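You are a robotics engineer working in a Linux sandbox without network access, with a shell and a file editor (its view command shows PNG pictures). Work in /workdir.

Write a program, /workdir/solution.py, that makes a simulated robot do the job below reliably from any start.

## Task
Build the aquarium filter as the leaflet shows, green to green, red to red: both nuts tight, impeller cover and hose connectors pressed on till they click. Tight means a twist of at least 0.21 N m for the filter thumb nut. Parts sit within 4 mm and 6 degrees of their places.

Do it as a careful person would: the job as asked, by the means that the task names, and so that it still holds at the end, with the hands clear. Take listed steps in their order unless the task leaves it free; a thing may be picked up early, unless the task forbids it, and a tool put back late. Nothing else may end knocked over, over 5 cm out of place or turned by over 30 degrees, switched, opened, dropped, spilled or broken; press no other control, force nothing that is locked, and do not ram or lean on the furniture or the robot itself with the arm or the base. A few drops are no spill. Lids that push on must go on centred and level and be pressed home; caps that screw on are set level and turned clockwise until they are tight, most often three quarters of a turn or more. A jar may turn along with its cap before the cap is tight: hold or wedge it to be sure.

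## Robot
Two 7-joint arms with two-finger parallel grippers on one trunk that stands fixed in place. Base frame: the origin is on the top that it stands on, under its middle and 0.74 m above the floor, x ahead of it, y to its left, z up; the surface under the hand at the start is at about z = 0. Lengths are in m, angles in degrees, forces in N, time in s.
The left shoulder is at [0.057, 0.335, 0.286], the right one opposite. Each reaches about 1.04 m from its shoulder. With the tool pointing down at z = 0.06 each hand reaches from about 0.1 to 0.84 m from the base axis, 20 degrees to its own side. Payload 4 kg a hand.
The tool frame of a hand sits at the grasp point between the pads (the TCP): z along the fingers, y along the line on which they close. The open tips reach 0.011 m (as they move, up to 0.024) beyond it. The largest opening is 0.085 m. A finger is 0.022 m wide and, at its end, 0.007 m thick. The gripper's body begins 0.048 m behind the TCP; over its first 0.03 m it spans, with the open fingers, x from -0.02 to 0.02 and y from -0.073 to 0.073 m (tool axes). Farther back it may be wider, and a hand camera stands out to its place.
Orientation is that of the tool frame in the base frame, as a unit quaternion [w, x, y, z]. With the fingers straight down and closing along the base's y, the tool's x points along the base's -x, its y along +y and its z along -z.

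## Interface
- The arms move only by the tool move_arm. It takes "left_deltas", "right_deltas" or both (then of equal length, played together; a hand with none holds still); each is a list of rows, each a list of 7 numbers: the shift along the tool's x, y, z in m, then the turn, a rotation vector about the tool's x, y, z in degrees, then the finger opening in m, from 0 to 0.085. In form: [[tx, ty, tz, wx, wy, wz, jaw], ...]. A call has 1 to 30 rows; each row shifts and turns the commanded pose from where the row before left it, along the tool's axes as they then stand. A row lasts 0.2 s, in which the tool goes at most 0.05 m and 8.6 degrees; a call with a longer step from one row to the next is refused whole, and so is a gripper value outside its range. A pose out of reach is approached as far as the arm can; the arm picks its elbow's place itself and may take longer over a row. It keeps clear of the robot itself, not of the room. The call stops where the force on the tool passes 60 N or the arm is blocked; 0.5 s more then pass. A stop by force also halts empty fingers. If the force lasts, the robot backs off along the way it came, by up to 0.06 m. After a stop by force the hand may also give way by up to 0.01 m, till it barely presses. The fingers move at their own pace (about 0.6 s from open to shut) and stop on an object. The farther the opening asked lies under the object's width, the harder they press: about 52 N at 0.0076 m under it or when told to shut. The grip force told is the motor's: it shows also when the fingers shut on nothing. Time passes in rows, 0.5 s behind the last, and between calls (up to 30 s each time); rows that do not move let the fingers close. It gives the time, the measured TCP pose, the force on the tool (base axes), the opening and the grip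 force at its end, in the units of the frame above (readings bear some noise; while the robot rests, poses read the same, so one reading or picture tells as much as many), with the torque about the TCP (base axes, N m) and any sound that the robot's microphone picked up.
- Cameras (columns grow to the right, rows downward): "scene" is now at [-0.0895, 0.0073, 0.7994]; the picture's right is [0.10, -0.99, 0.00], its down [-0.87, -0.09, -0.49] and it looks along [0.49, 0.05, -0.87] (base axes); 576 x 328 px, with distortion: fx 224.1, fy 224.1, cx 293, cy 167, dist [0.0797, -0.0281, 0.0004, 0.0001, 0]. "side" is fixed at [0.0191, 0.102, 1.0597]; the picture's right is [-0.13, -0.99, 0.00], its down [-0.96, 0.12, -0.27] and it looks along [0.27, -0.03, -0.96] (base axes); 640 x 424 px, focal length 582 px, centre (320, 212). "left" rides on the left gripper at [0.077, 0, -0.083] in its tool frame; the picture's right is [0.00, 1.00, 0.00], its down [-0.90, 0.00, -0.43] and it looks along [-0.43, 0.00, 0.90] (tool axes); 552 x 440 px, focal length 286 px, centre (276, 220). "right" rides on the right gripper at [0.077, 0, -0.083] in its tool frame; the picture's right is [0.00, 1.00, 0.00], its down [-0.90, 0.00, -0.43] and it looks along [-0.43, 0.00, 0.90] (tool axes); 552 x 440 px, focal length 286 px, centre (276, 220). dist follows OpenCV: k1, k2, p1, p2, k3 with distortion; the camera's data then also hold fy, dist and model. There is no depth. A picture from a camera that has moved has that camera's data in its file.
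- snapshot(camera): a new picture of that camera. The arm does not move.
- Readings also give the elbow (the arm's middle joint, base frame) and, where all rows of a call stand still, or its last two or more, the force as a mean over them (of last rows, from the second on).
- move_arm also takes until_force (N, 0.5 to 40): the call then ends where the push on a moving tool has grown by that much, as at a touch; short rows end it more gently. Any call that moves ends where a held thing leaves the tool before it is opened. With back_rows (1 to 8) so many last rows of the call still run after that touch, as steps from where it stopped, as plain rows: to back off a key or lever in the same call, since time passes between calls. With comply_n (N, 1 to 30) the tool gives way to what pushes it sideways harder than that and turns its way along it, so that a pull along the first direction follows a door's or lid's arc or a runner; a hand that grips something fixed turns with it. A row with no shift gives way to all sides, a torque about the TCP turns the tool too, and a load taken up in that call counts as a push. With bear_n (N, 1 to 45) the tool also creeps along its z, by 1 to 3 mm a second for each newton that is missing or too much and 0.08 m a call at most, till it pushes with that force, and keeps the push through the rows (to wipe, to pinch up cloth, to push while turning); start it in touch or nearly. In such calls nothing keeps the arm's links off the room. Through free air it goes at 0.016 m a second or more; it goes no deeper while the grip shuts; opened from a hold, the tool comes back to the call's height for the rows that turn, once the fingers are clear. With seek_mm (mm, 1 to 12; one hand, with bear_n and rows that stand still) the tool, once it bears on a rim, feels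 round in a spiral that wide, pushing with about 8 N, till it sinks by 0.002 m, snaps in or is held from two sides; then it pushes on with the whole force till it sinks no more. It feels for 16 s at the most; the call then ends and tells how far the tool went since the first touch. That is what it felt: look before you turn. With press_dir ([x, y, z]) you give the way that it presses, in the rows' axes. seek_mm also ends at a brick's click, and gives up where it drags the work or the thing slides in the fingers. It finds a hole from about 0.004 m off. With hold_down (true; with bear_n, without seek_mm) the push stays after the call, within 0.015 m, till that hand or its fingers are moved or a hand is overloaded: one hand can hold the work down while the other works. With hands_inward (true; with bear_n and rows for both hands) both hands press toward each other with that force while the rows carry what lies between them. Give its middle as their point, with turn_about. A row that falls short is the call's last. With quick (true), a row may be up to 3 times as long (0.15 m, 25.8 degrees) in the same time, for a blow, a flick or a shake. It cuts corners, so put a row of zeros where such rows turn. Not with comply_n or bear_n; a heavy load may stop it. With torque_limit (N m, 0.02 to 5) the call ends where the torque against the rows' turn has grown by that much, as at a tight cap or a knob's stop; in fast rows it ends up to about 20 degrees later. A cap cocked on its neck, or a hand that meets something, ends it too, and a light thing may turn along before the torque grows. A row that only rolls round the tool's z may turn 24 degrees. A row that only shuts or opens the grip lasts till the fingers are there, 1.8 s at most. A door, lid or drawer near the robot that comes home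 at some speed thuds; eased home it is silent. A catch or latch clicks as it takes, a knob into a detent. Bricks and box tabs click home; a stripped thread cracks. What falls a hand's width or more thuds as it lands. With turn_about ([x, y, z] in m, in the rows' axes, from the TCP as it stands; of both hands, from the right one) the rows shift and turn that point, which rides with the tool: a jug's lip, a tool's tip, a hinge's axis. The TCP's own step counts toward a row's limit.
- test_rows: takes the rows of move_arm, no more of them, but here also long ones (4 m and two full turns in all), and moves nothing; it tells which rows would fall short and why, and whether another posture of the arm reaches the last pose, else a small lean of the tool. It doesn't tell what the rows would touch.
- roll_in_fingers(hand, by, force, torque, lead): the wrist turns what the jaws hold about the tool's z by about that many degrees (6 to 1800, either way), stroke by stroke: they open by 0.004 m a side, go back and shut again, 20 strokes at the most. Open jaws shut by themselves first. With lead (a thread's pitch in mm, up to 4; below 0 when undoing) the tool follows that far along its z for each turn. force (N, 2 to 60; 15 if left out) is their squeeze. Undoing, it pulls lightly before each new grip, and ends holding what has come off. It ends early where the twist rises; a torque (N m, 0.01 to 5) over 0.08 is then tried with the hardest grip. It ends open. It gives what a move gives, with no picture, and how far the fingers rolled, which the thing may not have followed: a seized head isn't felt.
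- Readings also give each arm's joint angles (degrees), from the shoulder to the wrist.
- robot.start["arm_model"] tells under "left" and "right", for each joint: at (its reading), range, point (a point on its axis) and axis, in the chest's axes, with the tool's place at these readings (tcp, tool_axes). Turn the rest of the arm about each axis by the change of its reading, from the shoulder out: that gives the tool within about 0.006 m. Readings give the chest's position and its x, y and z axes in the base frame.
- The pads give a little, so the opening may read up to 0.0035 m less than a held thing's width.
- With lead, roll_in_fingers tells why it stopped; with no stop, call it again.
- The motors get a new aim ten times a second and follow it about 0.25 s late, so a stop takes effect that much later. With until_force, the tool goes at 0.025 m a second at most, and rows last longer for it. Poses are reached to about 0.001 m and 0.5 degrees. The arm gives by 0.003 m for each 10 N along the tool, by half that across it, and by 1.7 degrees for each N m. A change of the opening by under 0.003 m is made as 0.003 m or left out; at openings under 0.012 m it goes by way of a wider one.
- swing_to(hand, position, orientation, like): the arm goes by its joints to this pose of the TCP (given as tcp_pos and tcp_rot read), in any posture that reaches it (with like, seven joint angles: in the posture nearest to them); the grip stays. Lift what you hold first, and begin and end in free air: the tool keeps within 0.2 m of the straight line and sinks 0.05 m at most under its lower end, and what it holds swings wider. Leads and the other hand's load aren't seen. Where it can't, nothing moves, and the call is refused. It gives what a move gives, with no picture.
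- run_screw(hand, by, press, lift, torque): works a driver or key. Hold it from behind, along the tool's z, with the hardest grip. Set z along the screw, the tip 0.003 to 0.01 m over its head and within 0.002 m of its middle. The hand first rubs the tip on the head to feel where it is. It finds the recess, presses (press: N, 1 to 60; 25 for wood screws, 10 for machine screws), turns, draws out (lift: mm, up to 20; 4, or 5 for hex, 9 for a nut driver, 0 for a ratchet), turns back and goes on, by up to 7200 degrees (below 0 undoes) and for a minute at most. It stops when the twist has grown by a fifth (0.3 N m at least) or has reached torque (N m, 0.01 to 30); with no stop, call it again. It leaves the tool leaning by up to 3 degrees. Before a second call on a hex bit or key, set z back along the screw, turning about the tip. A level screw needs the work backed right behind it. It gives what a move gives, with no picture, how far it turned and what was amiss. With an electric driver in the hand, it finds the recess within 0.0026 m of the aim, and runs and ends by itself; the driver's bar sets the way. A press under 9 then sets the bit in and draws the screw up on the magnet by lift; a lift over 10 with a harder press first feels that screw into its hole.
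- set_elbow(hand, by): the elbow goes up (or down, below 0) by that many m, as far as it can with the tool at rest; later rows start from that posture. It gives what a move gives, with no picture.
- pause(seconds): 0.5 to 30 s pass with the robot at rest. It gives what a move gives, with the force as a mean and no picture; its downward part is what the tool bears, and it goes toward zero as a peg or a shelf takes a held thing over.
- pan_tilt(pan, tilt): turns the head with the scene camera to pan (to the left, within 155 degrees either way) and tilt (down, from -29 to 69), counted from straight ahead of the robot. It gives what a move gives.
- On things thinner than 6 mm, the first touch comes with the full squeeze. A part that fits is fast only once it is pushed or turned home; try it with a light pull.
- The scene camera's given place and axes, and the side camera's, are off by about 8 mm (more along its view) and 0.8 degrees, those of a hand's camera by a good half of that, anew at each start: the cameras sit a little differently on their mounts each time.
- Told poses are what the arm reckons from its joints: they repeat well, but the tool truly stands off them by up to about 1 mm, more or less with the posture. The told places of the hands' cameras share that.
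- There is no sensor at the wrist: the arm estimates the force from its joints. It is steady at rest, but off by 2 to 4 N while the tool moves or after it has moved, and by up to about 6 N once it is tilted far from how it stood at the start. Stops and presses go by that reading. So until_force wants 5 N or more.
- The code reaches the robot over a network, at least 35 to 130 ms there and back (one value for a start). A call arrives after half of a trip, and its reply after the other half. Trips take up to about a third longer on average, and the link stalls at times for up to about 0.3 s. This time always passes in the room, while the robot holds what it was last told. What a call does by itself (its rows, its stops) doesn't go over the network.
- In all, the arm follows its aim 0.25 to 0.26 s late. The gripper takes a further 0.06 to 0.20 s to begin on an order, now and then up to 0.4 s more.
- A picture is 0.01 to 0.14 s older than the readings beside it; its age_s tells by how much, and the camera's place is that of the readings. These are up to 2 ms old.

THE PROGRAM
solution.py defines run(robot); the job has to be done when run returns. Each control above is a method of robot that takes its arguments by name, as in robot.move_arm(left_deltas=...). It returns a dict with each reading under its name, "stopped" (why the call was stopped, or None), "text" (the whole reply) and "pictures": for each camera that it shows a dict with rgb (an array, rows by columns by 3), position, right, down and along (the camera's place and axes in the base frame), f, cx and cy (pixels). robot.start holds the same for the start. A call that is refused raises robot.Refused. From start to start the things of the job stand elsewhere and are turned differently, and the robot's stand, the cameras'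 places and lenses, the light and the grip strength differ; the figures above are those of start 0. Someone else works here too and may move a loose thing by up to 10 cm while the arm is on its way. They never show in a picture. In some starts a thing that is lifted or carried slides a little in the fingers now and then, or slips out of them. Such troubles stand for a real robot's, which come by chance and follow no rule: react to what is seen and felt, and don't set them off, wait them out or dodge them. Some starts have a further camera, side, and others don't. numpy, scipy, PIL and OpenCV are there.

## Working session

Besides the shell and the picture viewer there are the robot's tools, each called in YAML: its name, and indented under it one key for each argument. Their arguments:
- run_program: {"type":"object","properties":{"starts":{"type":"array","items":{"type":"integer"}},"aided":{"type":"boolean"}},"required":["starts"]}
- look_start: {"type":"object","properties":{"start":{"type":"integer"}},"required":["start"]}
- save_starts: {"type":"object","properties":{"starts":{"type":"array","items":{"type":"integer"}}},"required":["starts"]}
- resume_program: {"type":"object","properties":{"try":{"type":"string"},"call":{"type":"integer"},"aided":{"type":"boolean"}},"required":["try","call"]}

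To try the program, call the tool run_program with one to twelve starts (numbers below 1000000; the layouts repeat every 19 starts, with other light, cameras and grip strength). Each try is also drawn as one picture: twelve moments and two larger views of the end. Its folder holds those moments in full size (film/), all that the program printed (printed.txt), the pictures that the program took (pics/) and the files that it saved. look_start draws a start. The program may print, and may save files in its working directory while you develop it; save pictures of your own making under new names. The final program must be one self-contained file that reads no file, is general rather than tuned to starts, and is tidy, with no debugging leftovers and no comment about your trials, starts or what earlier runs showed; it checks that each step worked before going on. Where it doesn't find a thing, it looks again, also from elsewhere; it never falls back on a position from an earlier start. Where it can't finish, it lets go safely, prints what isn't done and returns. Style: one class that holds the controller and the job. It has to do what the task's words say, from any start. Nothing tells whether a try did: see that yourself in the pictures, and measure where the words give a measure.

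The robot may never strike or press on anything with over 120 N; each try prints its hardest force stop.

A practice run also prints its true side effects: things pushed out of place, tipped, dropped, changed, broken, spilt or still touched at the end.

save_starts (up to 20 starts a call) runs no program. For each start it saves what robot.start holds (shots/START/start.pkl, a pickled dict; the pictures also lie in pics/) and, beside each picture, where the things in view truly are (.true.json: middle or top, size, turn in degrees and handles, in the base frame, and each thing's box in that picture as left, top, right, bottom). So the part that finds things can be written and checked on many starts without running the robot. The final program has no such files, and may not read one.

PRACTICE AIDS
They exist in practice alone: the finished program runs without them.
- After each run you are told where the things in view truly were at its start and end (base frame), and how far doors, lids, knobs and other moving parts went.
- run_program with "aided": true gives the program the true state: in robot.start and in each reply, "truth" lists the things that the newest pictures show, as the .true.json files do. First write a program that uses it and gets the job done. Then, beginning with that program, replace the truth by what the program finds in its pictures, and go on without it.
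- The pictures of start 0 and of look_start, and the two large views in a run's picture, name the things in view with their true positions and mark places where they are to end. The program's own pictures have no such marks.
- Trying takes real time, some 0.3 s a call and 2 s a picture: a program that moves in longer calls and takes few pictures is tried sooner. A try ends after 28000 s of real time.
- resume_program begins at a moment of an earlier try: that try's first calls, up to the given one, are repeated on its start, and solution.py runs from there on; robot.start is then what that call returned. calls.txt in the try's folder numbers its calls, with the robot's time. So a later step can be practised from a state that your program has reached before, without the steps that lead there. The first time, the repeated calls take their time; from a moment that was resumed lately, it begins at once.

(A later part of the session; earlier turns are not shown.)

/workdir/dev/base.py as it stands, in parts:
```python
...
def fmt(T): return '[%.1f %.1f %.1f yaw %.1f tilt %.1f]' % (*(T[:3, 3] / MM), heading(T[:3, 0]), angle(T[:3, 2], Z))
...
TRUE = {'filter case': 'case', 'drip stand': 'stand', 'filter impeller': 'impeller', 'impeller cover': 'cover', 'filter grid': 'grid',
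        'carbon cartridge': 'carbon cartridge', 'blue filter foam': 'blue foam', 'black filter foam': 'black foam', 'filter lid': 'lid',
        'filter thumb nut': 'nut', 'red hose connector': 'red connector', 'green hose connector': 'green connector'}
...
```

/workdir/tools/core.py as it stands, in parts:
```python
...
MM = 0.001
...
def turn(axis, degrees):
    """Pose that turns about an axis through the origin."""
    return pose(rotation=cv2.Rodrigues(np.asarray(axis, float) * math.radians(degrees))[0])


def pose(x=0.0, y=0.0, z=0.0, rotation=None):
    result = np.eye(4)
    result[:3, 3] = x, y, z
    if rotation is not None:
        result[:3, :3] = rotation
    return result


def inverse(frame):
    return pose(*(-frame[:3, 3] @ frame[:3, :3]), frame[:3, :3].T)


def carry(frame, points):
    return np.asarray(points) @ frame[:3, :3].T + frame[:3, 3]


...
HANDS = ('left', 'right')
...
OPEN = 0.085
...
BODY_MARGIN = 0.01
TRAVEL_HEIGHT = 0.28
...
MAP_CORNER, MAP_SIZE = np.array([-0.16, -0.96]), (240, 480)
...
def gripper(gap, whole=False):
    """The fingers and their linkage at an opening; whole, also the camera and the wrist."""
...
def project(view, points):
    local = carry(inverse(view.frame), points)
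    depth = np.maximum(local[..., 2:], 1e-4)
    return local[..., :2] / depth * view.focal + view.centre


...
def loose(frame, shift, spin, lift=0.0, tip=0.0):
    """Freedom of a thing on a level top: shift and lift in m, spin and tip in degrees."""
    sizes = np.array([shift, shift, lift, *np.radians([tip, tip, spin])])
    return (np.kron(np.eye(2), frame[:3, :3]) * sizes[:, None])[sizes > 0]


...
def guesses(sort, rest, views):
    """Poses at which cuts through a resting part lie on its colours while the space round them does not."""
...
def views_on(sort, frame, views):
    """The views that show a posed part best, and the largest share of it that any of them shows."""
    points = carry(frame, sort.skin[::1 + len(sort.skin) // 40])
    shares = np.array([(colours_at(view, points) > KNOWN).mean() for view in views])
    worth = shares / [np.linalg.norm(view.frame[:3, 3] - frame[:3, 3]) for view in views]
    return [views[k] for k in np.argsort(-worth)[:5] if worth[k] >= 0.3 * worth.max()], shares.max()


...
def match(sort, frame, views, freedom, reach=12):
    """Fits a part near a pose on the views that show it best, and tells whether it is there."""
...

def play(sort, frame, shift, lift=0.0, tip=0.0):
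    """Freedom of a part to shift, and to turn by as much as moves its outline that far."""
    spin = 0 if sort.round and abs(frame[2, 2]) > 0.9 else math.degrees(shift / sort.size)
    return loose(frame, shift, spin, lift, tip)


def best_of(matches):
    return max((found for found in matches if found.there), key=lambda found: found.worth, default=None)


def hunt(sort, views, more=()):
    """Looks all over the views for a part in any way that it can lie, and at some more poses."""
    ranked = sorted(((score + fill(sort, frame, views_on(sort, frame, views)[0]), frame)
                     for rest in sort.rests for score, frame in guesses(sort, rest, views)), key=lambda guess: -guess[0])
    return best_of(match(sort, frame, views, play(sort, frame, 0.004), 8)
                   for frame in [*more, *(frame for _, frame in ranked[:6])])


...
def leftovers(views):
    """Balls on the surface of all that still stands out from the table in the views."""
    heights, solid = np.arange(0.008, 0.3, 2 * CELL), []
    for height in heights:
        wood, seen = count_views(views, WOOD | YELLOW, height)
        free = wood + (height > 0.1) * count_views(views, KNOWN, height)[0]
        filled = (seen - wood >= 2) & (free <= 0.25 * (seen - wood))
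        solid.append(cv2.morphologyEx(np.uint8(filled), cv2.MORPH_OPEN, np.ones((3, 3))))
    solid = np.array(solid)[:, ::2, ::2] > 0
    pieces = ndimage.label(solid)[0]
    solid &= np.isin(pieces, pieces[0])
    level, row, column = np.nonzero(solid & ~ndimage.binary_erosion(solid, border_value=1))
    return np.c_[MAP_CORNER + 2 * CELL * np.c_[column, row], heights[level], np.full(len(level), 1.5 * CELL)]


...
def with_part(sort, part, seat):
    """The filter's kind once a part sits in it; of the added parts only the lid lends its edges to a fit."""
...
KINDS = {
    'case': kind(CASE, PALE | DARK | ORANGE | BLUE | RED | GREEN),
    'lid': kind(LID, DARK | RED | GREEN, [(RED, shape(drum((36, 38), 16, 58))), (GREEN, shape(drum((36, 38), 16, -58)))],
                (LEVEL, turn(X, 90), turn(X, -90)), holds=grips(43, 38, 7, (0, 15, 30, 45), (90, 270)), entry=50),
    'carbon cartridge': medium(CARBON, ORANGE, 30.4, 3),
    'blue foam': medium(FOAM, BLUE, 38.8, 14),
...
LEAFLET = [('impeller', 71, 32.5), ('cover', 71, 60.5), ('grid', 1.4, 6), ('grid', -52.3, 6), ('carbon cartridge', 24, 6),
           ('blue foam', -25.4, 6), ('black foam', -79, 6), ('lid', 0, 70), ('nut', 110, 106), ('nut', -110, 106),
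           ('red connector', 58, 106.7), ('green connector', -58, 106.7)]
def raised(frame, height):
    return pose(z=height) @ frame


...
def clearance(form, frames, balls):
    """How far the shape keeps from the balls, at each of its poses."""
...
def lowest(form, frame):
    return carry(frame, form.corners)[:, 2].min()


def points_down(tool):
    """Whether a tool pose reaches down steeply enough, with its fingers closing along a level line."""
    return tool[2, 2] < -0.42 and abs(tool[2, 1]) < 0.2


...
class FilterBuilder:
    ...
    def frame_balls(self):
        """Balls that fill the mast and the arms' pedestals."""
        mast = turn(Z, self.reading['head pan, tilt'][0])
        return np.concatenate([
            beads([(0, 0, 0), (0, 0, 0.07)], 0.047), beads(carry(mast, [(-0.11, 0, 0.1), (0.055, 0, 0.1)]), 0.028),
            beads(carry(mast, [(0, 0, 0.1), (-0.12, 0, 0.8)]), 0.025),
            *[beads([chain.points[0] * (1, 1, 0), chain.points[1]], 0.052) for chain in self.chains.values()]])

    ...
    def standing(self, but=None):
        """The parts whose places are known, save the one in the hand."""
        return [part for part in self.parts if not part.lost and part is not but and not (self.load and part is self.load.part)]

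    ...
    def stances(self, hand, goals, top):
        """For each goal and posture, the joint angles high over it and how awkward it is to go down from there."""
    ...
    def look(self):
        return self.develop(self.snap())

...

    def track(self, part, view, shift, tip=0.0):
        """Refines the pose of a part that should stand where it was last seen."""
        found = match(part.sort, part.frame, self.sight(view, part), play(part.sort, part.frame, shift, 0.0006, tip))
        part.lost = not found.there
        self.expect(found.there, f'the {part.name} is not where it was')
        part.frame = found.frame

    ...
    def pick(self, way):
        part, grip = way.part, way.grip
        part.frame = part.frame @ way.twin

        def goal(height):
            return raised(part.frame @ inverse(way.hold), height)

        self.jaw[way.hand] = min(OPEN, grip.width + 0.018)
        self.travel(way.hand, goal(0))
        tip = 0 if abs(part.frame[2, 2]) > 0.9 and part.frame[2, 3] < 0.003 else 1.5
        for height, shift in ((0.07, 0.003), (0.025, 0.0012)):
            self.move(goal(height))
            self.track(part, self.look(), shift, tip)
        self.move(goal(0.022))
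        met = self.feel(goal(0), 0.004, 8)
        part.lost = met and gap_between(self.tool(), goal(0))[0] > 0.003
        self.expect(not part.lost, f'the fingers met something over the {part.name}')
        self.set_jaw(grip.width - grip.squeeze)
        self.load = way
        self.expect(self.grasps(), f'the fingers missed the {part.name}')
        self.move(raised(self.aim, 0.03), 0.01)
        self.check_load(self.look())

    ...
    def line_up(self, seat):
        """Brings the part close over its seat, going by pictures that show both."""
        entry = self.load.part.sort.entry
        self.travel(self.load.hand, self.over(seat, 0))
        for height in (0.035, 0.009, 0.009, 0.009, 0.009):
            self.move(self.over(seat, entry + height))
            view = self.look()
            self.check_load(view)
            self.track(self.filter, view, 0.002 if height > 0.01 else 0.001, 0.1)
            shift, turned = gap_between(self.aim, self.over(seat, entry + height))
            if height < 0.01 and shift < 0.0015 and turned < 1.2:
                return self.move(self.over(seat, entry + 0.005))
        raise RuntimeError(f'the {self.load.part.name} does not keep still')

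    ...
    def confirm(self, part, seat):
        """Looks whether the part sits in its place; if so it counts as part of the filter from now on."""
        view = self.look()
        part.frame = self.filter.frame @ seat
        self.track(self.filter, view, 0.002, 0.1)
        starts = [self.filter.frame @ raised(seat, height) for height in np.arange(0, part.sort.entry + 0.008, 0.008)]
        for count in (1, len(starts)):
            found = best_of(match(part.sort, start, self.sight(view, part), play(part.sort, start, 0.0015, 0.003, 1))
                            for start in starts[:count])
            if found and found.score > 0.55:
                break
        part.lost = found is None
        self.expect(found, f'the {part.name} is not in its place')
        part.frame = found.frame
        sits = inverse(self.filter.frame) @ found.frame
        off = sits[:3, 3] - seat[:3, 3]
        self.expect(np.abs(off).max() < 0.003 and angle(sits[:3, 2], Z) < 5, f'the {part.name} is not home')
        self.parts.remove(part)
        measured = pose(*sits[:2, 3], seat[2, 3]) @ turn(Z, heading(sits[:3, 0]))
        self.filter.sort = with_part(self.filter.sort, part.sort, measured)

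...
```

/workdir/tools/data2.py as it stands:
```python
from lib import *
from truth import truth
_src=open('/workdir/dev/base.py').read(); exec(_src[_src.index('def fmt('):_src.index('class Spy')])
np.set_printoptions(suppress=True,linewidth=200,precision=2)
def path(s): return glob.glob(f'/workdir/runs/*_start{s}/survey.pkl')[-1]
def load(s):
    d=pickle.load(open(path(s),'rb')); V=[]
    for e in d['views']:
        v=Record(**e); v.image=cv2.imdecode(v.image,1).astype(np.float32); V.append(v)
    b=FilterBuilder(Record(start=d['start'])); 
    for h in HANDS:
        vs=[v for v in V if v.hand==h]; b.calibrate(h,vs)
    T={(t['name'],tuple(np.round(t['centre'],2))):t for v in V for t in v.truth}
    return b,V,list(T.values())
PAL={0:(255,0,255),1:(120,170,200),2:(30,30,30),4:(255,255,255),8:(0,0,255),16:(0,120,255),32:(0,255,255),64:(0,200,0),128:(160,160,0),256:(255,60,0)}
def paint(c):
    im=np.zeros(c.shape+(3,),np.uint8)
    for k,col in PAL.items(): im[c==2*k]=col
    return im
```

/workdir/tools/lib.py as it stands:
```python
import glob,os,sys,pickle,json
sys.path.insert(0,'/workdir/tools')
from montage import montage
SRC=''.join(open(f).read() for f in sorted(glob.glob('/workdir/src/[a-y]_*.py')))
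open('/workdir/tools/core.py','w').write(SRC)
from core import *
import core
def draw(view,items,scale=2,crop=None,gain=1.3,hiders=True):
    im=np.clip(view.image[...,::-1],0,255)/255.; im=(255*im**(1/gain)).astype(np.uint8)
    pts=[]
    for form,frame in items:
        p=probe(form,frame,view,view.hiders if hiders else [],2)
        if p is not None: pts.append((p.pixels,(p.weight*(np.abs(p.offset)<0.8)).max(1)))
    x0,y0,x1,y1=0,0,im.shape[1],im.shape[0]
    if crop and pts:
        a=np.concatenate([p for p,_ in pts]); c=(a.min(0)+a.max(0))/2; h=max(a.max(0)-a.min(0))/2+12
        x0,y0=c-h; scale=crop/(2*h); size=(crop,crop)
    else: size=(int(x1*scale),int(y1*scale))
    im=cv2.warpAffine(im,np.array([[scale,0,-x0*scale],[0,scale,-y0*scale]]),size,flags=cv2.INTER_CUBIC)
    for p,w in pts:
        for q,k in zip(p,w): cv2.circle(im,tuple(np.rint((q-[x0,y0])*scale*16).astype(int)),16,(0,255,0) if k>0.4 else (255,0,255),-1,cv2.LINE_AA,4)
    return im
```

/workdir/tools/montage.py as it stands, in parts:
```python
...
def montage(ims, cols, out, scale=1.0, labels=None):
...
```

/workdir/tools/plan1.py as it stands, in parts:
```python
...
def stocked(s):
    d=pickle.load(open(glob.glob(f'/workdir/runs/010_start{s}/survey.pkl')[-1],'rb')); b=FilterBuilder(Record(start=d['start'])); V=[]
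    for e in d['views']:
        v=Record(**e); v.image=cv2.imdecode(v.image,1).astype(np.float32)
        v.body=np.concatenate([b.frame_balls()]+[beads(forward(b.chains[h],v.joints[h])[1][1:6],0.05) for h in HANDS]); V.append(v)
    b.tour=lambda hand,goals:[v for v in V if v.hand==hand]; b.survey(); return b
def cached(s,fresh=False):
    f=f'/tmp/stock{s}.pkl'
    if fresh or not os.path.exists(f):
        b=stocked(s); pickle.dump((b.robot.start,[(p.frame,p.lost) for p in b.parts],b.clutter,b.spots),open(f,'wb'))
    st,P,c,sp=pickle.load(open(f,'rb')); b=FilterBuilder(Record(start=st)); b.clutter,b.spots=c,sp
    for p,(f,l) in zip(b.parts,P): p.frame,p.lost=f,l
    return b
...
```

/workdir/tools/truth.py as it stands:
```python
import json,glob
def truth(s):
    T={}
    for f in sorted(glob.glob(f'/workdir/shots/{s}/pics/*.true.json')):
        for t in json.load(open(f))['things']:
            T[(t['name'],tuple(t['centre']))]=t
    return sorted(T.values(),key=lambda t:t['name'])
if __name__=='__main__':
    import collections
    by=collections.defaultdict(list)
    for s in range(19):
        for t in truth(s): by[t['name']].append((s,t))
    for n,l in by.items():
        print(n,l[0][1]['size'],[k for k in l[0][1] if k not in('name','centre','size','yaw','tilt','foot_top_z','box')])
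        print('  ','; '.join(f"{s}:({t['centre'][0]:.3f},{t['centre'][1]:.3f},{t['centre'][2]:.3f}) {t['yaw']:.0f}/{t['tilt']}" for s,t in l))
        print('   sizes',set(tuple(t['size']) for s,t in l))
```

```bash
cd /workdir/tools; export OMP_NUM_THREADS=1; cat > dbg1.py <<'E'
from plan1 import *
def why(s,name,idx=0,remove=True):
    b=cached(s)
    p=[p for p in b.parts if p.name==name][idx]
    if remove:
      for n,x,z in LEAFLET:
        if n==name: break
        q=[q for q in b.parts if q.name==n][0]; b.parts.remove(q); b.filter.sort=with_part(b.filter.sort,q.sort,pose(x*MM,0,z*MM))
    print(s,name,fmt(p.frame))
    for grip in sorted(p.sort.grips,key=lambda g:g.lean):
        tools=[p.frame@t@grip.frame for t in p.sort.twins]
        for k,t in enumerate(tools):
            if not points_down(t): continue
            t2=raised(t,max(0,MM-lowest(gripper(grip.width),t))); whole=gripper(min(OPEN,grip.width+.018),True)
            if lowest(whole,t2)<0: continue
            fr=[raised(t2,h) for h in (0,.02,.05,.1,.17)]
            parts={q.name:clearance(whole,fr,np.pad(carry(q.frame,q.sort.skin),((0,0),(0,1)))).min() for q in b.standing(p)}
            parts['clutter']=clearance(whole,fr,b.clutter).min(); parts['frame']=clearance(whole,fr,b.frame_balls()).min()-BODY_MARGIN
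            print('  ',grip.lean,grip.fits,k,fmt(t2),[round(b.stances(h,[t2],TRAVEL_HEIGHT)[1].min(),1) for h in HANDS],{n:round(c/MM) for n,c in parts.items() if c<.01})
if __name__=='__main__':
  for a in sys.argv[1:]:
    s,name=a.split(':'); why(int(s),name)
E
python3 dbg1.py "19:green connector" "20:red connector" "20:green connector" "21:red connector" "24:red connector" 23:impeller 22:grid 24:grid "23:blue foam"
```

```text
19 green connector [388.5 -195.1 15.8 yaw 23.2 tilt 101.0]
   40 False 0 [362.2 -206.3 22.3 yaw 23.2 tilt 119.0] [np.float64(7.0), np.float64(inf)] {'frame': -63}
   50 False 0 [363.3 -205.9 24.8 yaw 23.2 tilt 129.0] [np.float64(4.9), np.float64(inf)] {'frame': -36}
   60 False 0 [365.2 -205.1 26.5 yaw 23.2 tilt 139.0] [np.float64(3.2), np.float64(inf)] {'frame': 4}
   60 False 6 [365.2 -205.1 26.5 yaw -156.8 tilt 139.0] [np.float64(3.1), np.float64(inf)] {'frame': 4}
20 red connector [136.5 -82.0 15.8 yaw 1.7 tilt 101.0]
   40 False 0 [108.0 -82.8 22.3 yaw 1.7 tilt 119.0] [np.float64(3.2), np.float64(3.9)] {'green connector': 6, 'frame': -42}
   50 False 0 [109.2 -82.8 24.8 yaw 1.7 tilt 129.0] [np.float64(3.9), np.float64(3.6)] {'frame': -36}
   60 False 0 [111.2 -82.7 26.5 yaw 1.7 tilt 139.0] [np.float64(5.9), np.float64(5.4)] {'frame': -21}
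   60 False 6 [111.2 -82.7 26.5 yaw -178.3 tilt 139.0] [np.float64(5.9), np.float64(5.1)] {'frame': -31}
20 green connector [37.5 -133.4 15.8 yaw 129.8 tilt 101.0]
   40 False 0 [55.8 -155.4 22.3 yaw 129.8 tilt 119.0] [np.float64(inf), np.float64(inf)] {'frame': -8}
   50 False 0 [55.1 -154.5 24.8 yaw 129.8 tilt 129.0] [np.float64(inf), np.float64(inf)] {'frame': -1}
   60 False 0 [53.8 -152.9 26.5 yaw 129.8 tilt 139.0] [np.float64(inf), np.float64(inf)] {'frame': 0}
   60 False 6 [53.8 -152.9 26.5 yaw -50.2 tilt 139.0] [np.float64(inf), np.float64(inf)] {'frame': 0}
21 red connector [413.8 -680.1 15.8 yaw 147.8 tilt 101.0]
   40 False 0 [438.0 -695.3 22.3 yaw 147.8 tilt 119.0] [np.float64(inf), np.float64(inf)] {'clutter': -15}
   50 False 0 [437.0 -694.7 24.8 yaw 147.8 tilt 129.0] [np.float64(inf), np.float64(inf)] {}
   60 False 0 [435.3 -693.6 26.5 yaw 147.8 tilt 139.0] [np.float64(inf), np.float64(inf)] {}
   60 False 6 [435.3 -693.6 26.5 yaw -32.2 tilt 139.0] [np.float64(inf), np.float64(inf)] {}
24 red connector [246.8 -322.6 15.8 yaw -10.6 tilt 101.0]
   40 False 0 [218.7 -317.4 22.3 yaw -10.6 tilt 119.0] [np.float64(2.9), np.float64(inf)] {'frame': -67}
   50 False 0 [219.9 -317.6 24.8 yaw -10.6 tilt 129.0] [np.float64(4.4), np.float64(inf)] {'frame': -67}
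   60 False 0 [221.8 -318.0 26.5 yaw -10.6 tilt 139.0] [np.float64(6.5), np.float64(inf)] {'frame': -66}
   60 False 6 [221.8 -318.0 26.5 yaw 169.4 tilt 139.0] [np.float64(6.4), np.float64(inf)] {'frame': -66}
23 impeller [287.1 72.5 7.3 yaw -56.9 tilt 76.0]
   20 False 0 [310.9 36.0 23.8 yaw 123.1 tilt 124.0] [np.float64(inf), np.float64(1.0)] {'case': -20, 'carbon cartridge': -20}
   35 False 3 [310.2 37.0 27.2 yaw -56.9 tilt 139.0] [np.float64(inf), np.float64(0.2)] {'case': -15, 'lid': 3, 'carbon cartridge': -20}
   35 False 0 [310.2 37.0 27.2 yaw 123.1 tilt 139.0] [np.float64(inf), np.float64(0.6)] {'case': -15, 'carbon cartridge': -20}
   45 False 3 [309.3 38.4 29.0 yaw -56.9 tilt 149.0] [np.float64(1.4), np.float64(0.3)] {'case': -14, 'carbon cartridge': -20}
   45 False 0 [309.3 38.4 29.0 yaw 123.1 tilt 149.0] [np.float64(2.3), np.float64(0.4)] {'case': -14, 'carbon cartridge': -20}
   55 False 0 [308.0 40.4 30.3 yaw 123.1 tilt 159.0] [np.float64(1.7), np.float64(0.4)] {'case': -13, 'carbon cartridge': -9}
   55 False 3 [308.0 40.4 30.3 yaw -56.9 tilt 159.0] [np.float64(0.3), np.float64(0.3)] {'case': -13, 'carbon cartridge': -9}
   90 False 0 [301.4 50.5 30.2 yaw 123.1 tilt 166.0] [np.float64(2.1), np.float64(0.3)] {'case': -3, 'grid': -17}
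   90 False 3 [301.4 50.5 30.2 yaw -56.9 tilt 166.0] [np.float64(2.0), np.float64(0.5)] {'case': -3}
   135 False 3 [297.4 56.7 23.6 yaw -56.9 tilt 121.0] [np.float64(inf), np.float64(5.5)] {'case': 4, 'stand': -2, 'grid': -32, 'frame': -17}
22 grid [225.4 290.9 5.0 yaw -83.7 tilt 0.0]
   0 True 0 [225.4 290.9 88.1 yaw 96.3 tilt 180.0] [np.float64(inf), np.float64(1.8)] {'grid': 0}
   0 True 1 [225.4 290.9 88.1 yaw -83.7 tilt 180.0] [np.float64(inf), np.float64(2.1)] {'grid': 0}
   15 True 0 [225.6 289.6 90.5 yaw 96.3 tilt 165.0] [np.float64(inf), np.float64(0.3)] {'grid': 0}
   15 True 1 [225.3 292.3 90.5 yaw -83.7 tilt 165.0] [np.float64(inf), np.float64(inf)] {'grid': 0}
   15 True 0 [225.3 292.3 90.5 yaw 96.3 tilt 165.0] [np.float64(inf), np.float64(inf)] {'grid': 0}
   15 True 1 [225.6 289.6 90.5 yaw -83.7 tilt 165.0] [np.float64(inf), np.float64(0.8)] {'grid': 0}
   30 True 0 [225.2 293.5 91.9 yaw 96.3 tilt 150.0] [np.float64(inf), np.float64(inf)] {'grid': 0}
   30 True 1 [225.7 288.4 91.9 yaw -83.7 tilt 150.0] [np.float64(2.1), np.float64(0.5)] {'grid': 0}
   30 True 0 [225.7 288.4 91.9 yaw 96.3 tilt 150.0] [np.float64(2.7), np.float64(0.3)] {'grid': 0}
   30 True 1 [225.2 293.5 91.9 yaw -83.7 tilt 150.0] [np.float64(inf), np.float64(inf)] {'grid': 0}
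   45 True 0 [225.8 287.3 92.1 yaw 96.3 tilt 135.0] [np.float64(1.9), np.float64(0.5)] {'grid': 0}
   45 True 1 [225.0 294.6 92.1 yaw -83.7 tilt 135.0] [np.float64(inf), np.float64(inf)] {'grid': 0}
   45 True 0 [225.0 294.6 92.1 yaw 96.3 tilt 135.0] [np.float64(inf), np.float64(inf)] {'grid': 0}
   45 True 1 [225.8 287.3 92.1 yaw -83.7 tilt 135.0] [np.float64(1.2), np.float64(0.4)] {'grid': 0}
24 grid [205.0 193.0 5.0 yaw -106.1 tilt 0.0]
   0 True 0 [205.0 193.0 88.1 yaw 73.9 tilt 180.0] [np.float64(inf), np.float64(0.2)] {'grid': 0}
   0 True 1 [205.0 193.0 88.1 yaw -106.1 tilt 180.0] [np.float64(inf), np.float64(1.7)] {'grid': 0}
   15 True 0 [204.6 191.7 90.5 yaw 73.9 tilt 165.0] [np.float64(2.7), np.float64(0.2)] {'grid': 0}
   15 True 1 [205.4 194.3 90.5 yaw -106.1 tilt 165.0] [np.float64(inf), np.float64(2.9)] {'grid': 0}
   15 True 0 [205.4 194.3 90.5 yaw 73.9 tilt 165.0] [np.float64(inf), np.float64(1.6)] {'grid': 0}
   15 True 1 [204.6 191.7 90.5 yaw -106.1 tilt 165.0] [np.float64(2.3), np.float64(1.3)] {'case': 9, 'grid': 0}
   30 True 0 [205.7 195.5 91.9 yaw 73.9 tilt 150.0] [np.float64(inf), np.float64(inf)] {'grid': 0}
   30 True 1 [204.3 190.5 91.9 yaw -106.1 tilt 150.0] [np.float64(1.4), np.float64(0.9)] {'case': -14, 'grid': 0}
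   30 True 0 [204.3 190.5 91.9 yaw 73.9 tilt 150.0] [np.float64(2.0), np.float64(0.6)] {'grid': 0}
   30 True 1 [205.7 195.5 91.9 yaw -106.1 tilt 150.0] [np.float64(inf), np.float64(inf)] {'grid': 0}
   45 True 0 [204.0 189.5 92.1 yaw 73.9 tilt 135.0] [np.float64(1.8), np.float64(1.9)] {'grid': 0}
   45 True 1 [206.0 196.5 92.1 yaw -106.1 tilt 135.0] [np.float64(inf), np.float64(inf)] {'grid': 0}
   45 True 0 [206.0 196.5 92.1 yaw 73.9 tilt 135.0] [np.float64(inf), np.float64(inf)] {'blue foam': 2, 'grid': 0}
   45 True 1 [204.0 189.5 92.1 yaw -106.1 tilt 135.0] [np.float64(0.6), np.float64(1.6)] {'case': -15, 'grid': 0}
23 blue foam [489.4 31.0 -0.3 yaw 15.3 tilt 0.0]
   0 True 0 [489.4 31.0 83.3 yaw -164.7 tilt 180.0] [np.float64(0.4), np.float64(0.7)] {'clutter': -6}
   0 True 1 [489.4 31.0 83.3 yaw 15.3 tilt 180.0] [np.float64(0.2), np.float64(0.2)] {'clutter': -22}
   0 False 0 [489.4 31.0 87.5 yaw -74.7 tilt 180.0] [np.float64(0.2), np.float64(0.4)] {'clutter': -16}
   0 False 1 [489.4 31.0 87.5 yaw 105.3 tilt 180.0] [np.float64(0.4), np.float64(0.3)] {'clutter': -16}
   15 True 0 [490.8 31.4 85.7 yaw -164.7 tilt 165.0] [np.float64(0.7), np.float64(2.1)] {'clutter': -14}
   15 True 1 [488.0 30.7 85.7 yaw 15.3 tilt 165.0] [np.float64(0.3), np.float64(0.2)] {'clutter': -9}
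   15 True 0 [488.0 30.7 85.7 yaw -164.7 tilt 165.0] [np.float64(0.4), np.float64(0.5)] {'clutter': -4}
   15 True 1 [490.8 31.4 85.7 yaw 15.3 tilt 165.0] [np.float64(0.5), np.float64(1.8)] {'clutter': -27}
   30 True 0 [486.6 30.3 87.0 yaw -164.7 tilt 150.0] [np.float64(0.4), np.float64(0.5)] {'clutter': -2}
   30 True 1 [492.1 31.8 87.0 yaw 15.3 tilt 150.0] [np.float64(2.1), np.float64(inf)] {'clutter': -45}
   30 True 0 [492.1 31.8 87.0 yaw -164.7 tilt 150.0] [np.float64(2.3), np.float64(inf)] {'clutter': -45}
   30 True 1 [486.6 30.3 87.0 yaw 15.3 tilt 150.0] [np.float64(0.4), np.float64(0.4)] {'clutter': -2}
   30 False 0 [491.3 23.9 90.0 yaw -74.7 tilt 150.0] [np.float64(inf), np.float64(0.3)] {'clutter': -20}
   30 False 1 [487.4 38.2 90.0 yaw 105.3 tilt 150.0] [np.float64(0.3), np.float64(1.9)] {'clutter': -10}
   30 False 0 [487.4 38.2 90.0 yaw -74.7 tilt 150.0] [np.float64(0.3), np.float64(2.1)] {'clutter': -10}
   30 False 1 [491.3 23.9 90.0 yaw 105.3 tilt 150.0] [np.float64(inf), np.float64(0.3)] {'clutter': -20}
   45 True 0 [493.2 32.1 87.1 yaw -164.7 tilt 135.0] [np.float64(inf), np.float64(inf)] {'clutter': -54}
   45 True 1 [485.5 30.0 87.1 yaw 15.3 tilt 135.0] [np.float64(0.5), np.float64(0.8)] {'black foam': 8, 'clutter': -1}
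   45 True 0 [485.5 30.0 87.1 yaw -164.7 tilt 135.0] [np.float64(0.3), np.float64(0.4)] {'black foam': 8, 'clutter': -1}
   45 True 1 [493.2 32.1 87.1 yaw 15.3 tilt 135.0] [np.float64(inf), np.float64(inf)] {'clutter': -54}
   45 False 0 [486.6 41.2 88.6 yaw -74.7 tilt 135.0] [np.float64(0.7), np.float64(inf)] {'clutter': -9}
   45 False 1 [492.1 20.9 88.6 yaw 105.3 tilt 135.0] [np.float64(inf), np.float64(0.4)] {'clutter': -23}
   45 False 0 [492.1 20.9 88.6 yaw -74.7 tilt 135.0] [np.float64(inf), np.float64(0.2)] {'clutter': -23}
   45 False 1 [486.6 41.2 88.6 yaw 105.3 tilt 135.0] [np.float64(0.2), np.float64(inf)] {'clutter': -9}
```

```bash
cd /workdir/tools; export OMP_NUM_THREADS=1; python3 - <<'E'
from plan1 import *
from truth import truth
for s in range(19,29):
    b=cached(s)
    print(s,[fmt(p.frame) for p in b.parts if p.name in('grid','stand')], len(b.clutter))
E
cat det1.py
```

```text
19 ['[271.7 310.1 0.0 yaw -102.0 tilt 0.0]', '[282.1 361.0 5.0 yaw -102.0 tilt 0.0]', '[273.6 316.7 5.0 yaw -102.1 tilt 0.0]'] 16489
20 ['[271.1 310.6 0.0 yaw -81.5 tilt 0.0]', '[270.1 317.0 5.0 yaw -81.5 tilt 0.0]', '[262.6 361.7 5.0 yaw -81.8 tilt 0.0]'] 17038
21 ['[122.1 -190.6 0.0 yaw -78.1 tilt 0.0]', '[123.8 -184.1 5.0 yaw -78.6 tilt 0.0]', '[113.6 -140.9 5.0 yaw -78.3 tilt 0.0]'] 34352
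22 ['[226.8 284.5 0.0 yaw -83.8 tilt 0.0]', '[225.4 290.9 5.0 yaw -83.7 tilt 0.0]', '[227.9 289.7 5.0 yaw -82.8 tilt 0.0]'] 29635
23 ['[276.1 145.3 0.0 yaw -55.4 tilt 0.0]', '[248.5 186.7 5.0 yaw -55.5 tilt 0.0]', '[273.7 149.0 5.0 yaw -56.3 tilt 0.0]'] 20479
24 ['[205.6 186.4 0.0 yaw -106.5 tilt 0.0]', '[205.0 193.0 5.0 yaw -106.1 tilt 0.0]', '[207.5 192.4 5.0 yaw -105.6 tilt 0.0]'] 33987
25 ['[232.1 270.2 0.0 yaw -102.0 tilt 0.0]', '[242.5 320.8 5.0 yaw -101.6 tilt 0.0]', '[243.9 318.7 5.0 yaw -102.2 tilt 0.0]'] 15380
26 ['[179.1 206.8 0.0 yaw -61.8 tilt 0.0]', '[175.8 212.8 5.0 yaw -62.1 tilt 0.0]', '[154.8 253.0 5.0 yaw -62.7 tilt 0.0]'] 21579
27 ['[242.7 135.4 0.0 yaw -85.9 tilt 0.0]', '[238.1 185.2 5.0 yaw -85.8 tilt 0.0]', '[242.3 141.0 5.0 yaw -86.5 tilt 0.0]'] 26083
28 ['[224.4 216.3 0.0 yaw -69.2 tilt 0.0]', '[223.8 223.3 5.0 yaw -69.5 tilt 0.0]', '[224.0 224.2 5.0 yaw -70.2 tilt 0.0]'] 19704
from data2 import *
import time
def prep(s):
    b,V,T=load(s)
    for h in HANDS:
        g=table_balance([w.image for w in V if w.hand==h])
        for v in V:
            if v.hand==h:
                v.colours=colours_in(v.image*g); v.colours[grown(silhouette(v,*v.hiders[0]),3)]=0
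                mast=turn(Z,b.reading['head pan, tilt'][0])
                B=np.concatenate([beads([(0, 0, 0), (0, 0, 0.07)], 0.047), beads(carry(mast, [(-0.11, 0, 0.1), (0.055, 0, 0.1)]), 0.028),beads(carry(mast, [(0, 0, 0.1), (-0.12, 0, 0.8)]), 0.025)]+[beads([b.chains[k].points[0]*(1,1,0),*forward(b.chains[k],v.joints[k])[1][1:6]],0.05) for k in HANDS])
                L=carry(inverse(v.frame),B[:,:3]); ok=L[:,2]>0.12
                for p,l,r in zip(project(v,B[ok,:3]),L[ok],B[ok,3]): cv2.circle(v.colours,np.rint(p).astype(int).tolist(),round(v.focal*r*np.linalg.norm(l)/l[2]**2),0,-1)
    return b,V,T
if __name__=='__main__':
  ims=[]
  for s in map(int,sys.argv[1:]):
    b,V,T=prep(s); t0=time.process_time(); line=[]; P={}
    for name in list(KINDS)[:7]+['grid','cover','nut']+list(KINDS)[8:]:
        sort=KINDS[name]; tr=[np.array(t['centre']) for t in T if TRUE.get(t['name'])==name]
        r=hunt(sort,V,[P['stand']@x for x in STAND_SLOTS] if name=='grid' else [])
        if r is None: line.append(name[:4]+' NONE'); continue
        P[name]=r.frame; c=carry(r.frame,sort.middle); e=min([np.linalg.norm(c-t) for t in tr]+[9])*1e3
        line.append('%s %.0f/%.0f t%.0f %s'%(name[:4],r.score*100,r.fill*100,angle(r.frame[:3,2],Z),'%.0f'%e if e<3.5 else '***%.0f'%e))
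        wipe(V,sort,r.frame)
    C=leftovers(V); print(s,'|'.join(line).replace(' t0',''),len(C),'%.0fs'%(time.process_time()-t0),flush=True)
    H=np.zeros((240,120),np.float32); ij=np.rint((C[:,:2]-MAP_CORNER)/0.008).astype(int); np.maximum.at(H,(ij[:,1],ij[:,0]),C[:,2])
    im=cv2.resize(cv2.applyColorMap((H/0.3*255).astype(np.uint8),cv2.COLORMAP_TURBO),None,fx=3,fy=3,interpolation=cv2.INTER_NEAREST)
    for t in T:
        q=carry(pose(*t['centre'][:2])@turn(Z,t['yaw']),np.array([[-1,-1,0],[1,-1,0],[1,1,0],[-1,1,0]])*np.array(t['size'])/2)
        cv2.polylines(im,[np.rint((q[:,:2]-MAP_CORNER)/0.008*3+1).astype(np.int32)],True,(255,255,255),1)
    ims.append(im)
  pickle.dump(ims,open('/tmp/ims%s.pkl'%sys.argv[1],'wb'))
```

```bash
cd /workdir/tools; export OMP_NUM_THREADS=1; cat > cmap.py <<'E'
from plan1 import *
from truth import truth
def cmap(b,s):
    C=b.clutter; H=np.zeros((240,120),np.float32); ij=np.rint((C[:,:2]-MAP_CORNER)/0.008).astype(int); np.maximum.at(H,(ij[:,1],ij[:,0]),C[:,2])
    im=cv2.resize(cv2.applyColorMap((H/0.3*255).astype(np.uint8),cv2.COLORMAP_TURBO),None,fx=3,fy=3,interpolation=cv2.INTER_NEAREST)
    for t in truth(s%19):
        q=carry(pose(*t['centre'][:2])@turn(Z,t['yaw']),np.array([[-1,-1,0],[1,-1,0],[1,1,0],[-1,1,0]])*np.array(t['size'])/2)
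        cv2.polylines(im,[np.rint((q[:,:2]-MAP_CORNER)/0.008*3+1).astype(np.int32)],True,(255,255,255),1)
    return im[40:680]
if __name__=='__main__':
    S=list(map(int,sys.argv[1:])); montage([cmap(cached(s),s) for s in S],5,'/workdir/view/a.png',1,list(map(str,S)))
E
cat truth.py; python3 cmap.py 19 21 23 24 27
```

```text
import json,glob
def truth(s):
    T={}
    for f in sorted(glob.glob(f'/workdir/shots/{s}/pics/*.true.json')):
        for t in json.load(open(f))['things']:
            T[(t['name'],tuple(t['centre']))]=t
    return sorted(T.values(),key=lambda t:t['name'])
if __name__=='__main__':
    import collections
    by=collections.defaultdict(list)
    for s in range(19):
        for t in truth(s): by[t['name']].append((s,t))
    for n,l in by.items():
        print(n,l[0][1]['size'],[k for k in l[0][1] if k not in('name','centre','size','yaw','tilt','foot_top_z','box')])
        print('  ','; '.join(f"{s}:({t['centre'][0]:.3f},{t['centre'][1]:.3f},{t['centre'][2]:.3f}) {t['yaw']:.0f}/{t['tilt']}" for s,t in l))
        print('   sizes',set(tuple(t['size']) for s,t in l))
```

View /workdir/view/a.png

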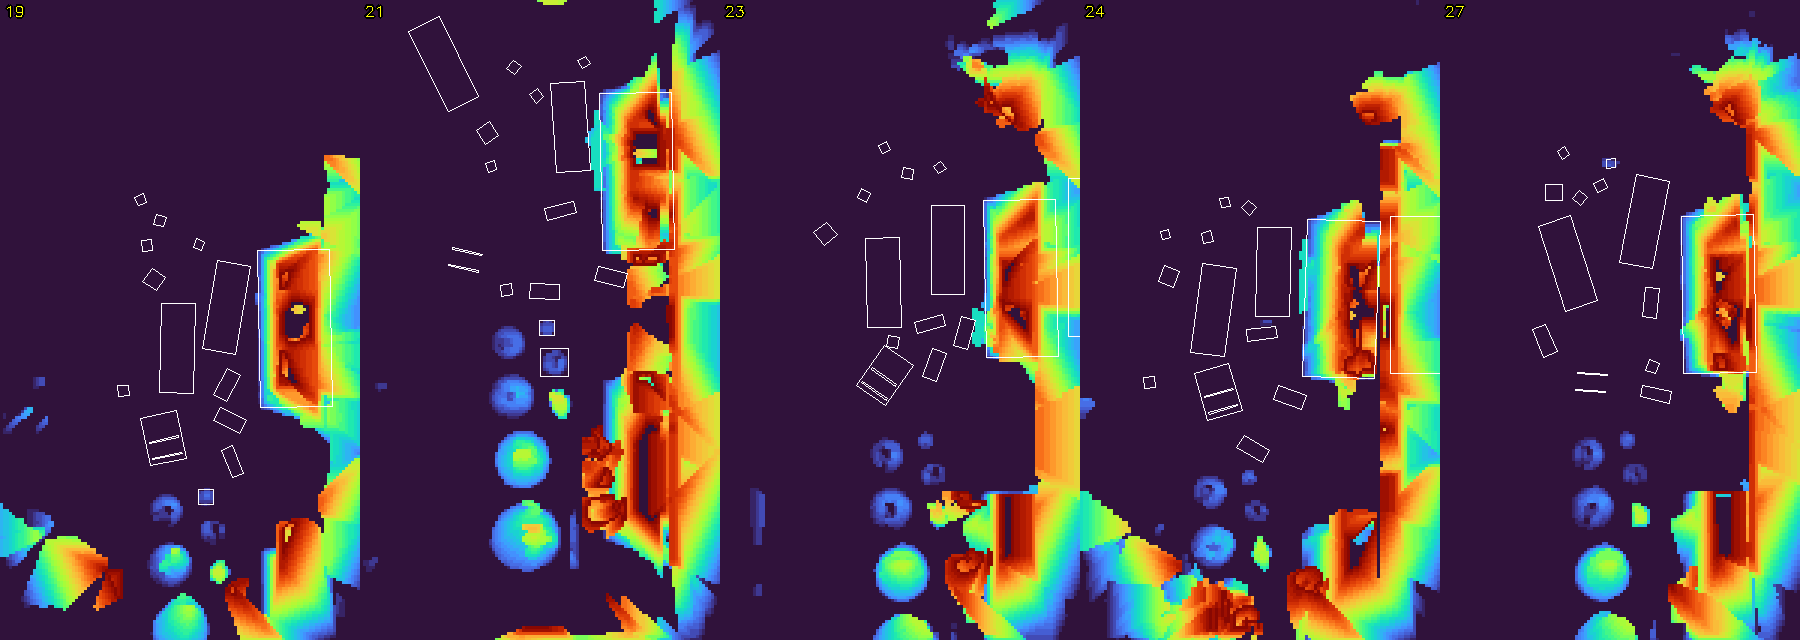

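```bash
cd /workdir; export OMP_NUM_THREADS=1; python3 - <<'E'
import re
def sub(f,a,b,n=1):
    s=open(f).read(); assert s.count(a)>=1,(f,a); open(f,'w').write(s.replace(a,b) if n==0 else s.replace(a,b,n))
sub('src/d_find.py',"(height > 0.1) * count_views","(height > 0.04) * count_views")
sub('src/d_find.py','''def play(sort, frame, shift, lift=0.0, tip=0.0):
    """Freedom of a part to shift, and to turn by as much as moves its outline that far."""
    spin = 0 if sort.round and abs(frame[2, 2]) > 0.9 else math.degrees(shift / sort.size)
    return loose(frame, shift, spin, lift, tip)
''','''def play(sort, frame, shift, lift=0.0):
    """Freedom of a part to shift, to turn by as much as moves its outline that far, and to lean unless it stands flat."""
    spin = 0 if sort.round and abs(frame[2, 2]) > 0.9 else math.degrees(shift / sort.size)
    return loose(frame, shift, spin, lift, 0.05 if frame[2, 2] > 0.9 and frame[2, 3] < 0.003 else 1.5)
''')
sub('src/d_find.py','''    return best_of(match(sort, frame, views, play(sort, frame, 0.004), 8)
                   for frame in [*more, *(frame for _, frame in ranked[:6])])
''','''    matches = [match(sort, frame, views, play(sort, frame, 0.004), 8) for frame in [*more, *(frame for _, frame in ranked[:6])]]
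    return best_of(found for found in matches if views_on(sort, found.frame, views)[1] > 0.3)
''')
sub('src/h_seeing.py',"def track(self, part, view, shift, tip=0.0):","def track(self, part, view, shift):")
sub('src/h_seeing.py',"shift, 0.0006, tip))","shift, 0.0006))")
sub('src/i_job.py',"        tip = 0 if abs(part.frame[2, 2]) > 0.9 and part.frame[2, 3] < 0.003 else 1.5\n","")
sub('src/i_job.py',"self.look(), shift, tip)","self.look(), shift)")
sub('src/i_job.py',"else 0.001, 0.1)","else 0.001)")
sub('src/i_job.py',"view, 0.002, 0.1)","view, 0.002)")
sub('src/i_job.py',"0.0015, 0.003, 1))","0.0015, 0.003))")
E
cd tools; cat > dbg2.py <<'E'
from plan1 import *
from truth import truth
import core
_h=core.hunt; _m=core.match
def m(sort,frame,views,freedom,reach=12):
    f=_m(sort,frame,views,freedom,reach)
    if sort is KINDS[sys.argv[2]]: print(fmt(frame),'->',fmt(f.frame),'%.2f %.2f n%d share %.2f'%(f.score,f.fill,f.count,views_on(sort,f.frame,views)[1]))
    return f
core.match=m
s=int(sys.argv[1]); stocked(s); print([(t['centre'],t['yaw'],t['tilt']) for t in truth(s%19) if TRUE.get(t['name'])==sys.argv[2]])
E
python3 dbg2.py 27 "red connector" & python3 dbg2.py 24 grid > /tmp/b.txt; wait; cat /tmp/b.txt
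```

```text
[716.9 886.0 15.8 yaw -130.0 tilt 101.0] -> [726.1 891.7 15.8 yaw -121.0 tilt 100.3] 0.37 0.99 n40 share 1.00
[747.1 922.0 15.8 yaw 50.0 tilt 101.0] -> [748.0 922.9 15.8 yaw 54.1 tilt 100.8] 0.28 0.84 n41 share 1.00
[270.0 620.9 15.8 yaw -40.0 tilt 101.0] -> [270.3 624.2 15.8 yaw -38.7 tilt 100.2] 0.19 0.91 n253 share 1.00
[280.0 724.0 0.0 yaw 0.0 tilt 0.0] -> [275.0 718.9 0.0 yaw 0.0 tilt 0.0] 0.14 0.98 n247 share 1.00
[241.9 715.9 15.8 yaw -160.0 tilt 101.0] -> [247.3 711.1 15.8 yaw -168.9 tilt 100.9] 0.19 0.94 n247 share 1.00
[256.0 628.0 0.0 yaw 60.0 tilt 0.0] -> [257.0 629.9 0.0 yaw 60.0 tilt 0.0] 0.16 0.93 n251 share 1.00
[([0.292, -0.422, 0.011], -4.0, 101)]Traceback (most recent call last):
  File "/workdir/tools/dbg2.py", line 4, in <module>
    _h=core.hunt; _m=core.match
       ^^^^^^^^^
AttributeError: module 'core' has no attribute 'hunt'
```

```bash
cd /workdir/tools; export OMP_NUM_THREADS=1; python3 - <<'E'
s=open('lib.py').read()
s=s.replace("open('/workdir/tools/core.py','w').write(SRC)","if open('/workdir/tools/core.py').read()!=SRC: open('/workdir/tools/core.%d'%os.getpid(),'w').write(SRC); os.rename('/workdir/tools/core.%d'%os.getpid(),'/workdir/tools/core.py')")
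open('lib.py','w').write(s)
E
cat > dbg3.py <<'E'
from plan1 import *
from data2 import paint
import core
VS=[]
_l=core.leftovers
core.leftovers=lambda V:(VS.extend(V),_l(V))[1]
s=int(sys.argv[1]); b=stocked(s); P=np.array([eval(sys.argv[2])])
ims=[]
for v in VS:
    p=project(v,P)[0]
    if 20<p[0]<532 and 20<p[1]<420 and carry(inverse(v.frame),P)[0,2]>0:
        x,y=np.rint(p).astype(int); sl=np.s_[max(0,y-30):y+30,max(0,x-30):x+30]
        a=np.clip(v.image[sl]*b.cameras[v.hand].balance,0,255).astype(np.uint8)[...,::-1]
        ims.append(cv2.resize(np.hstack([a,paint(v.colours[sl])]),(480,240),interpolation=cv2.INTER_NEAREST)); print(v.image[y,x]*b.cameras[v.hand].balance)
montage(ims,3,'/workdir/view/a.png',1,['']*len(ims))
for rest in KINDS['red connector'].rests: print([(round(float(sc),2),fmt(f)) for sc,f in guesses(KINDS['red connector'],rest,VS)])
E
python3 dbg3.py 27 "[0.292,-0.422,0.011]" & python3 dbg2.py 24 grid > /tmp/b.txt; wait; cat /tmp/b.txt
```

```text
[148.75  21.33   3.52]
[135.    24.89   7.04]
[198.75  42.67  24.63]
[242.5   50.96  30.49]
[207.5   50.96  30.49]
[212.5   54.52  35.19]
[175.    54.52  42.22]
[215.   110.22 100.86]
[163.75  27.26   5.86]
[(0.42, '[336.0 316.0 0.0 yaw 0.0 tilt 0.0]'), (0.4, '[208.0 676.0 0.0 yaw 0.0 tilt 0.0]'), (0.4, '[256.0 628.0 0.0 yaw 60.0 tilt 0.0]'), (0.39, '[224.0 712.0 0.0 yaw 60.0 tilt 0.0]'), (0.39, '[284.0 -420.0 0.0 yaw 0.0 tilt 0.0]'), (0.38, '[280.0 724.0 0.0 yaw 0.0 tilt 0.0]')]
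[(0.55, '[336.0 296.4 15.8 yaw -90.0 tilt 101.0]'), (0.55, '[336.0 343.6 15.8 yaw 90.0 tilt 101.0]'), (0.53, '[272.4 -420.0 15.8 yaw 180.0 tilt 101.0]'), (0.53, '[319.6 -420.0 15.8 yaw -0.0 tilt 101.0]'), (0.47, '[716.9 886.0 15.8 yaw -130.0 tilt 101.0]'), (0.47, '[747.1 922.0 15.8 yaw 50.0 tilt 101.0]'), (0.45, '[270.0 620.9 15.8 yaw -40.0 tilt 101.0]'), (0.45, '[234.0 651.1 15.8 yaw 140.0 tilt 101.0]'), (0.42, '[220.1 718.1 15.8 yaw 70.0 tilt 101.0]'), (0.42, '[203.9 673.9 15.8 yaw -110.0 tilt 101.0]'), (0.38, '[286.1 732.1 15.8 yaw 20.0 tilt 101.0]'), (0.38, '[241.9 715.9 15.8 yaw -160.0 tilt 101.0]')]
[207.0 191.2 5.0 yaw -106.5 tilt 0.0] -> [204.7 190.7 5.0 yaw -106.2 tilt 1.5] 0.79 0.99 n182 share 0.33
[219.8 234.3 5.0 yaw -106.5 tilt 0.0] -> [218.7 232.9 5.0 yaw -106.1 tilt 1.8] 0.72 0.94 n316 share 0.60
[180.0 411.0 2.0 yaw 90.0 tilt 90.0] -> [188.0 407.2 2.0 yaw 16.0 tilt 89.7] 0.44 0.80 n496 share 1.00
[476.0 563.0 2.0 yaw 90.0 tilt 90.0] -> [473.8 559.9 2.0 yaw 147.9 tilt 87.3] 0.56 0.98 n428 share 1.00
[184.6 561.7 2.0 yaw 70.0 tilt 90.0] -> [190.3 560.4 2.0 yaw 33.1 tilt 89.3] 0.43 0.92 n463 share 1.00
[472.0 59.0 2.0 yaw 90.0 tilt 90.0] -> [476.1 58.6 2.0 yaw 172.3 tilt 89.8] 0.45 0.97 n469 share 1.00
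[226.5 927.1 2.0 yaw 140.0 tilt 90.0] -> [224.2 923.3 2.0 yaw -162.3 tilt 89.5] 0.39 0.96 n165 share 1.00
[-160.0 763.0 2.0 yaw 90.0 tilt 90.0] -> [-162.5 769.3 2.0 yaw -0.1 tilt 90.0] 0.30 0.96 n64 share 0.95
[207.0 191.2 5.0 yaw -106.5 tilt 0.0] -> [207.4 192.2 5.0 yaw -105.8 tilt 0.3] 0.80 0.75 n28 share 0.00
[219.8 234.3 5.0 yaw -106.5 tilt 0.0] -> [219.2 233.2 5.0 yaw -106.3 tilt 1.5] 0.74 0.93 n302 share 0.60
[180.0 411.0 2.0 yaw 90.0 tilt 90.0] -> [188.0 407.2 2.0 yaw 16.0 tilt 89.7] 0.44 0.80 n496 share 1.00
[476.0 563.0 2.0 yaw 90.0 tilt 90.0] -> [473.8 559.9 2.0 yaw 147.9 tilt 87.3] 0.56 0.98 n428 share 1.00
[184.6 561.7 2.0 yaw 70.0 tilt 90.0] -> [190.3 560.4 2.0 yaw 33.1 tilt 89.3] 0.43 0.92 n463 share 1.00
[472.0 59.0 2.0 yaw 90.0 tilt 90.0] -> [476.1 58.6 2.0 yaw 172.3 tilt 89.8] 0.45 0.97 n469 share 1.00
[226.5 927.1 2.0 yaw 140.0 tilt 90.0] -> [224.2 923.3 2.0 yaw -162.3 tilt 89.5] 0.39 0.96 n165 share 1.00
[-160.0 763.0 2.0 yaw 90.0 tilt 90.0] -> [-162.5 769.3 2.0 yaw -0.1 tilt 90.0] 0.30 0.96 n64 share 0.95
[([0.218, 0.234, 0.05], -106.0, 2), ([0.206, 0.191, 0.05], -106.0, 2)]
```

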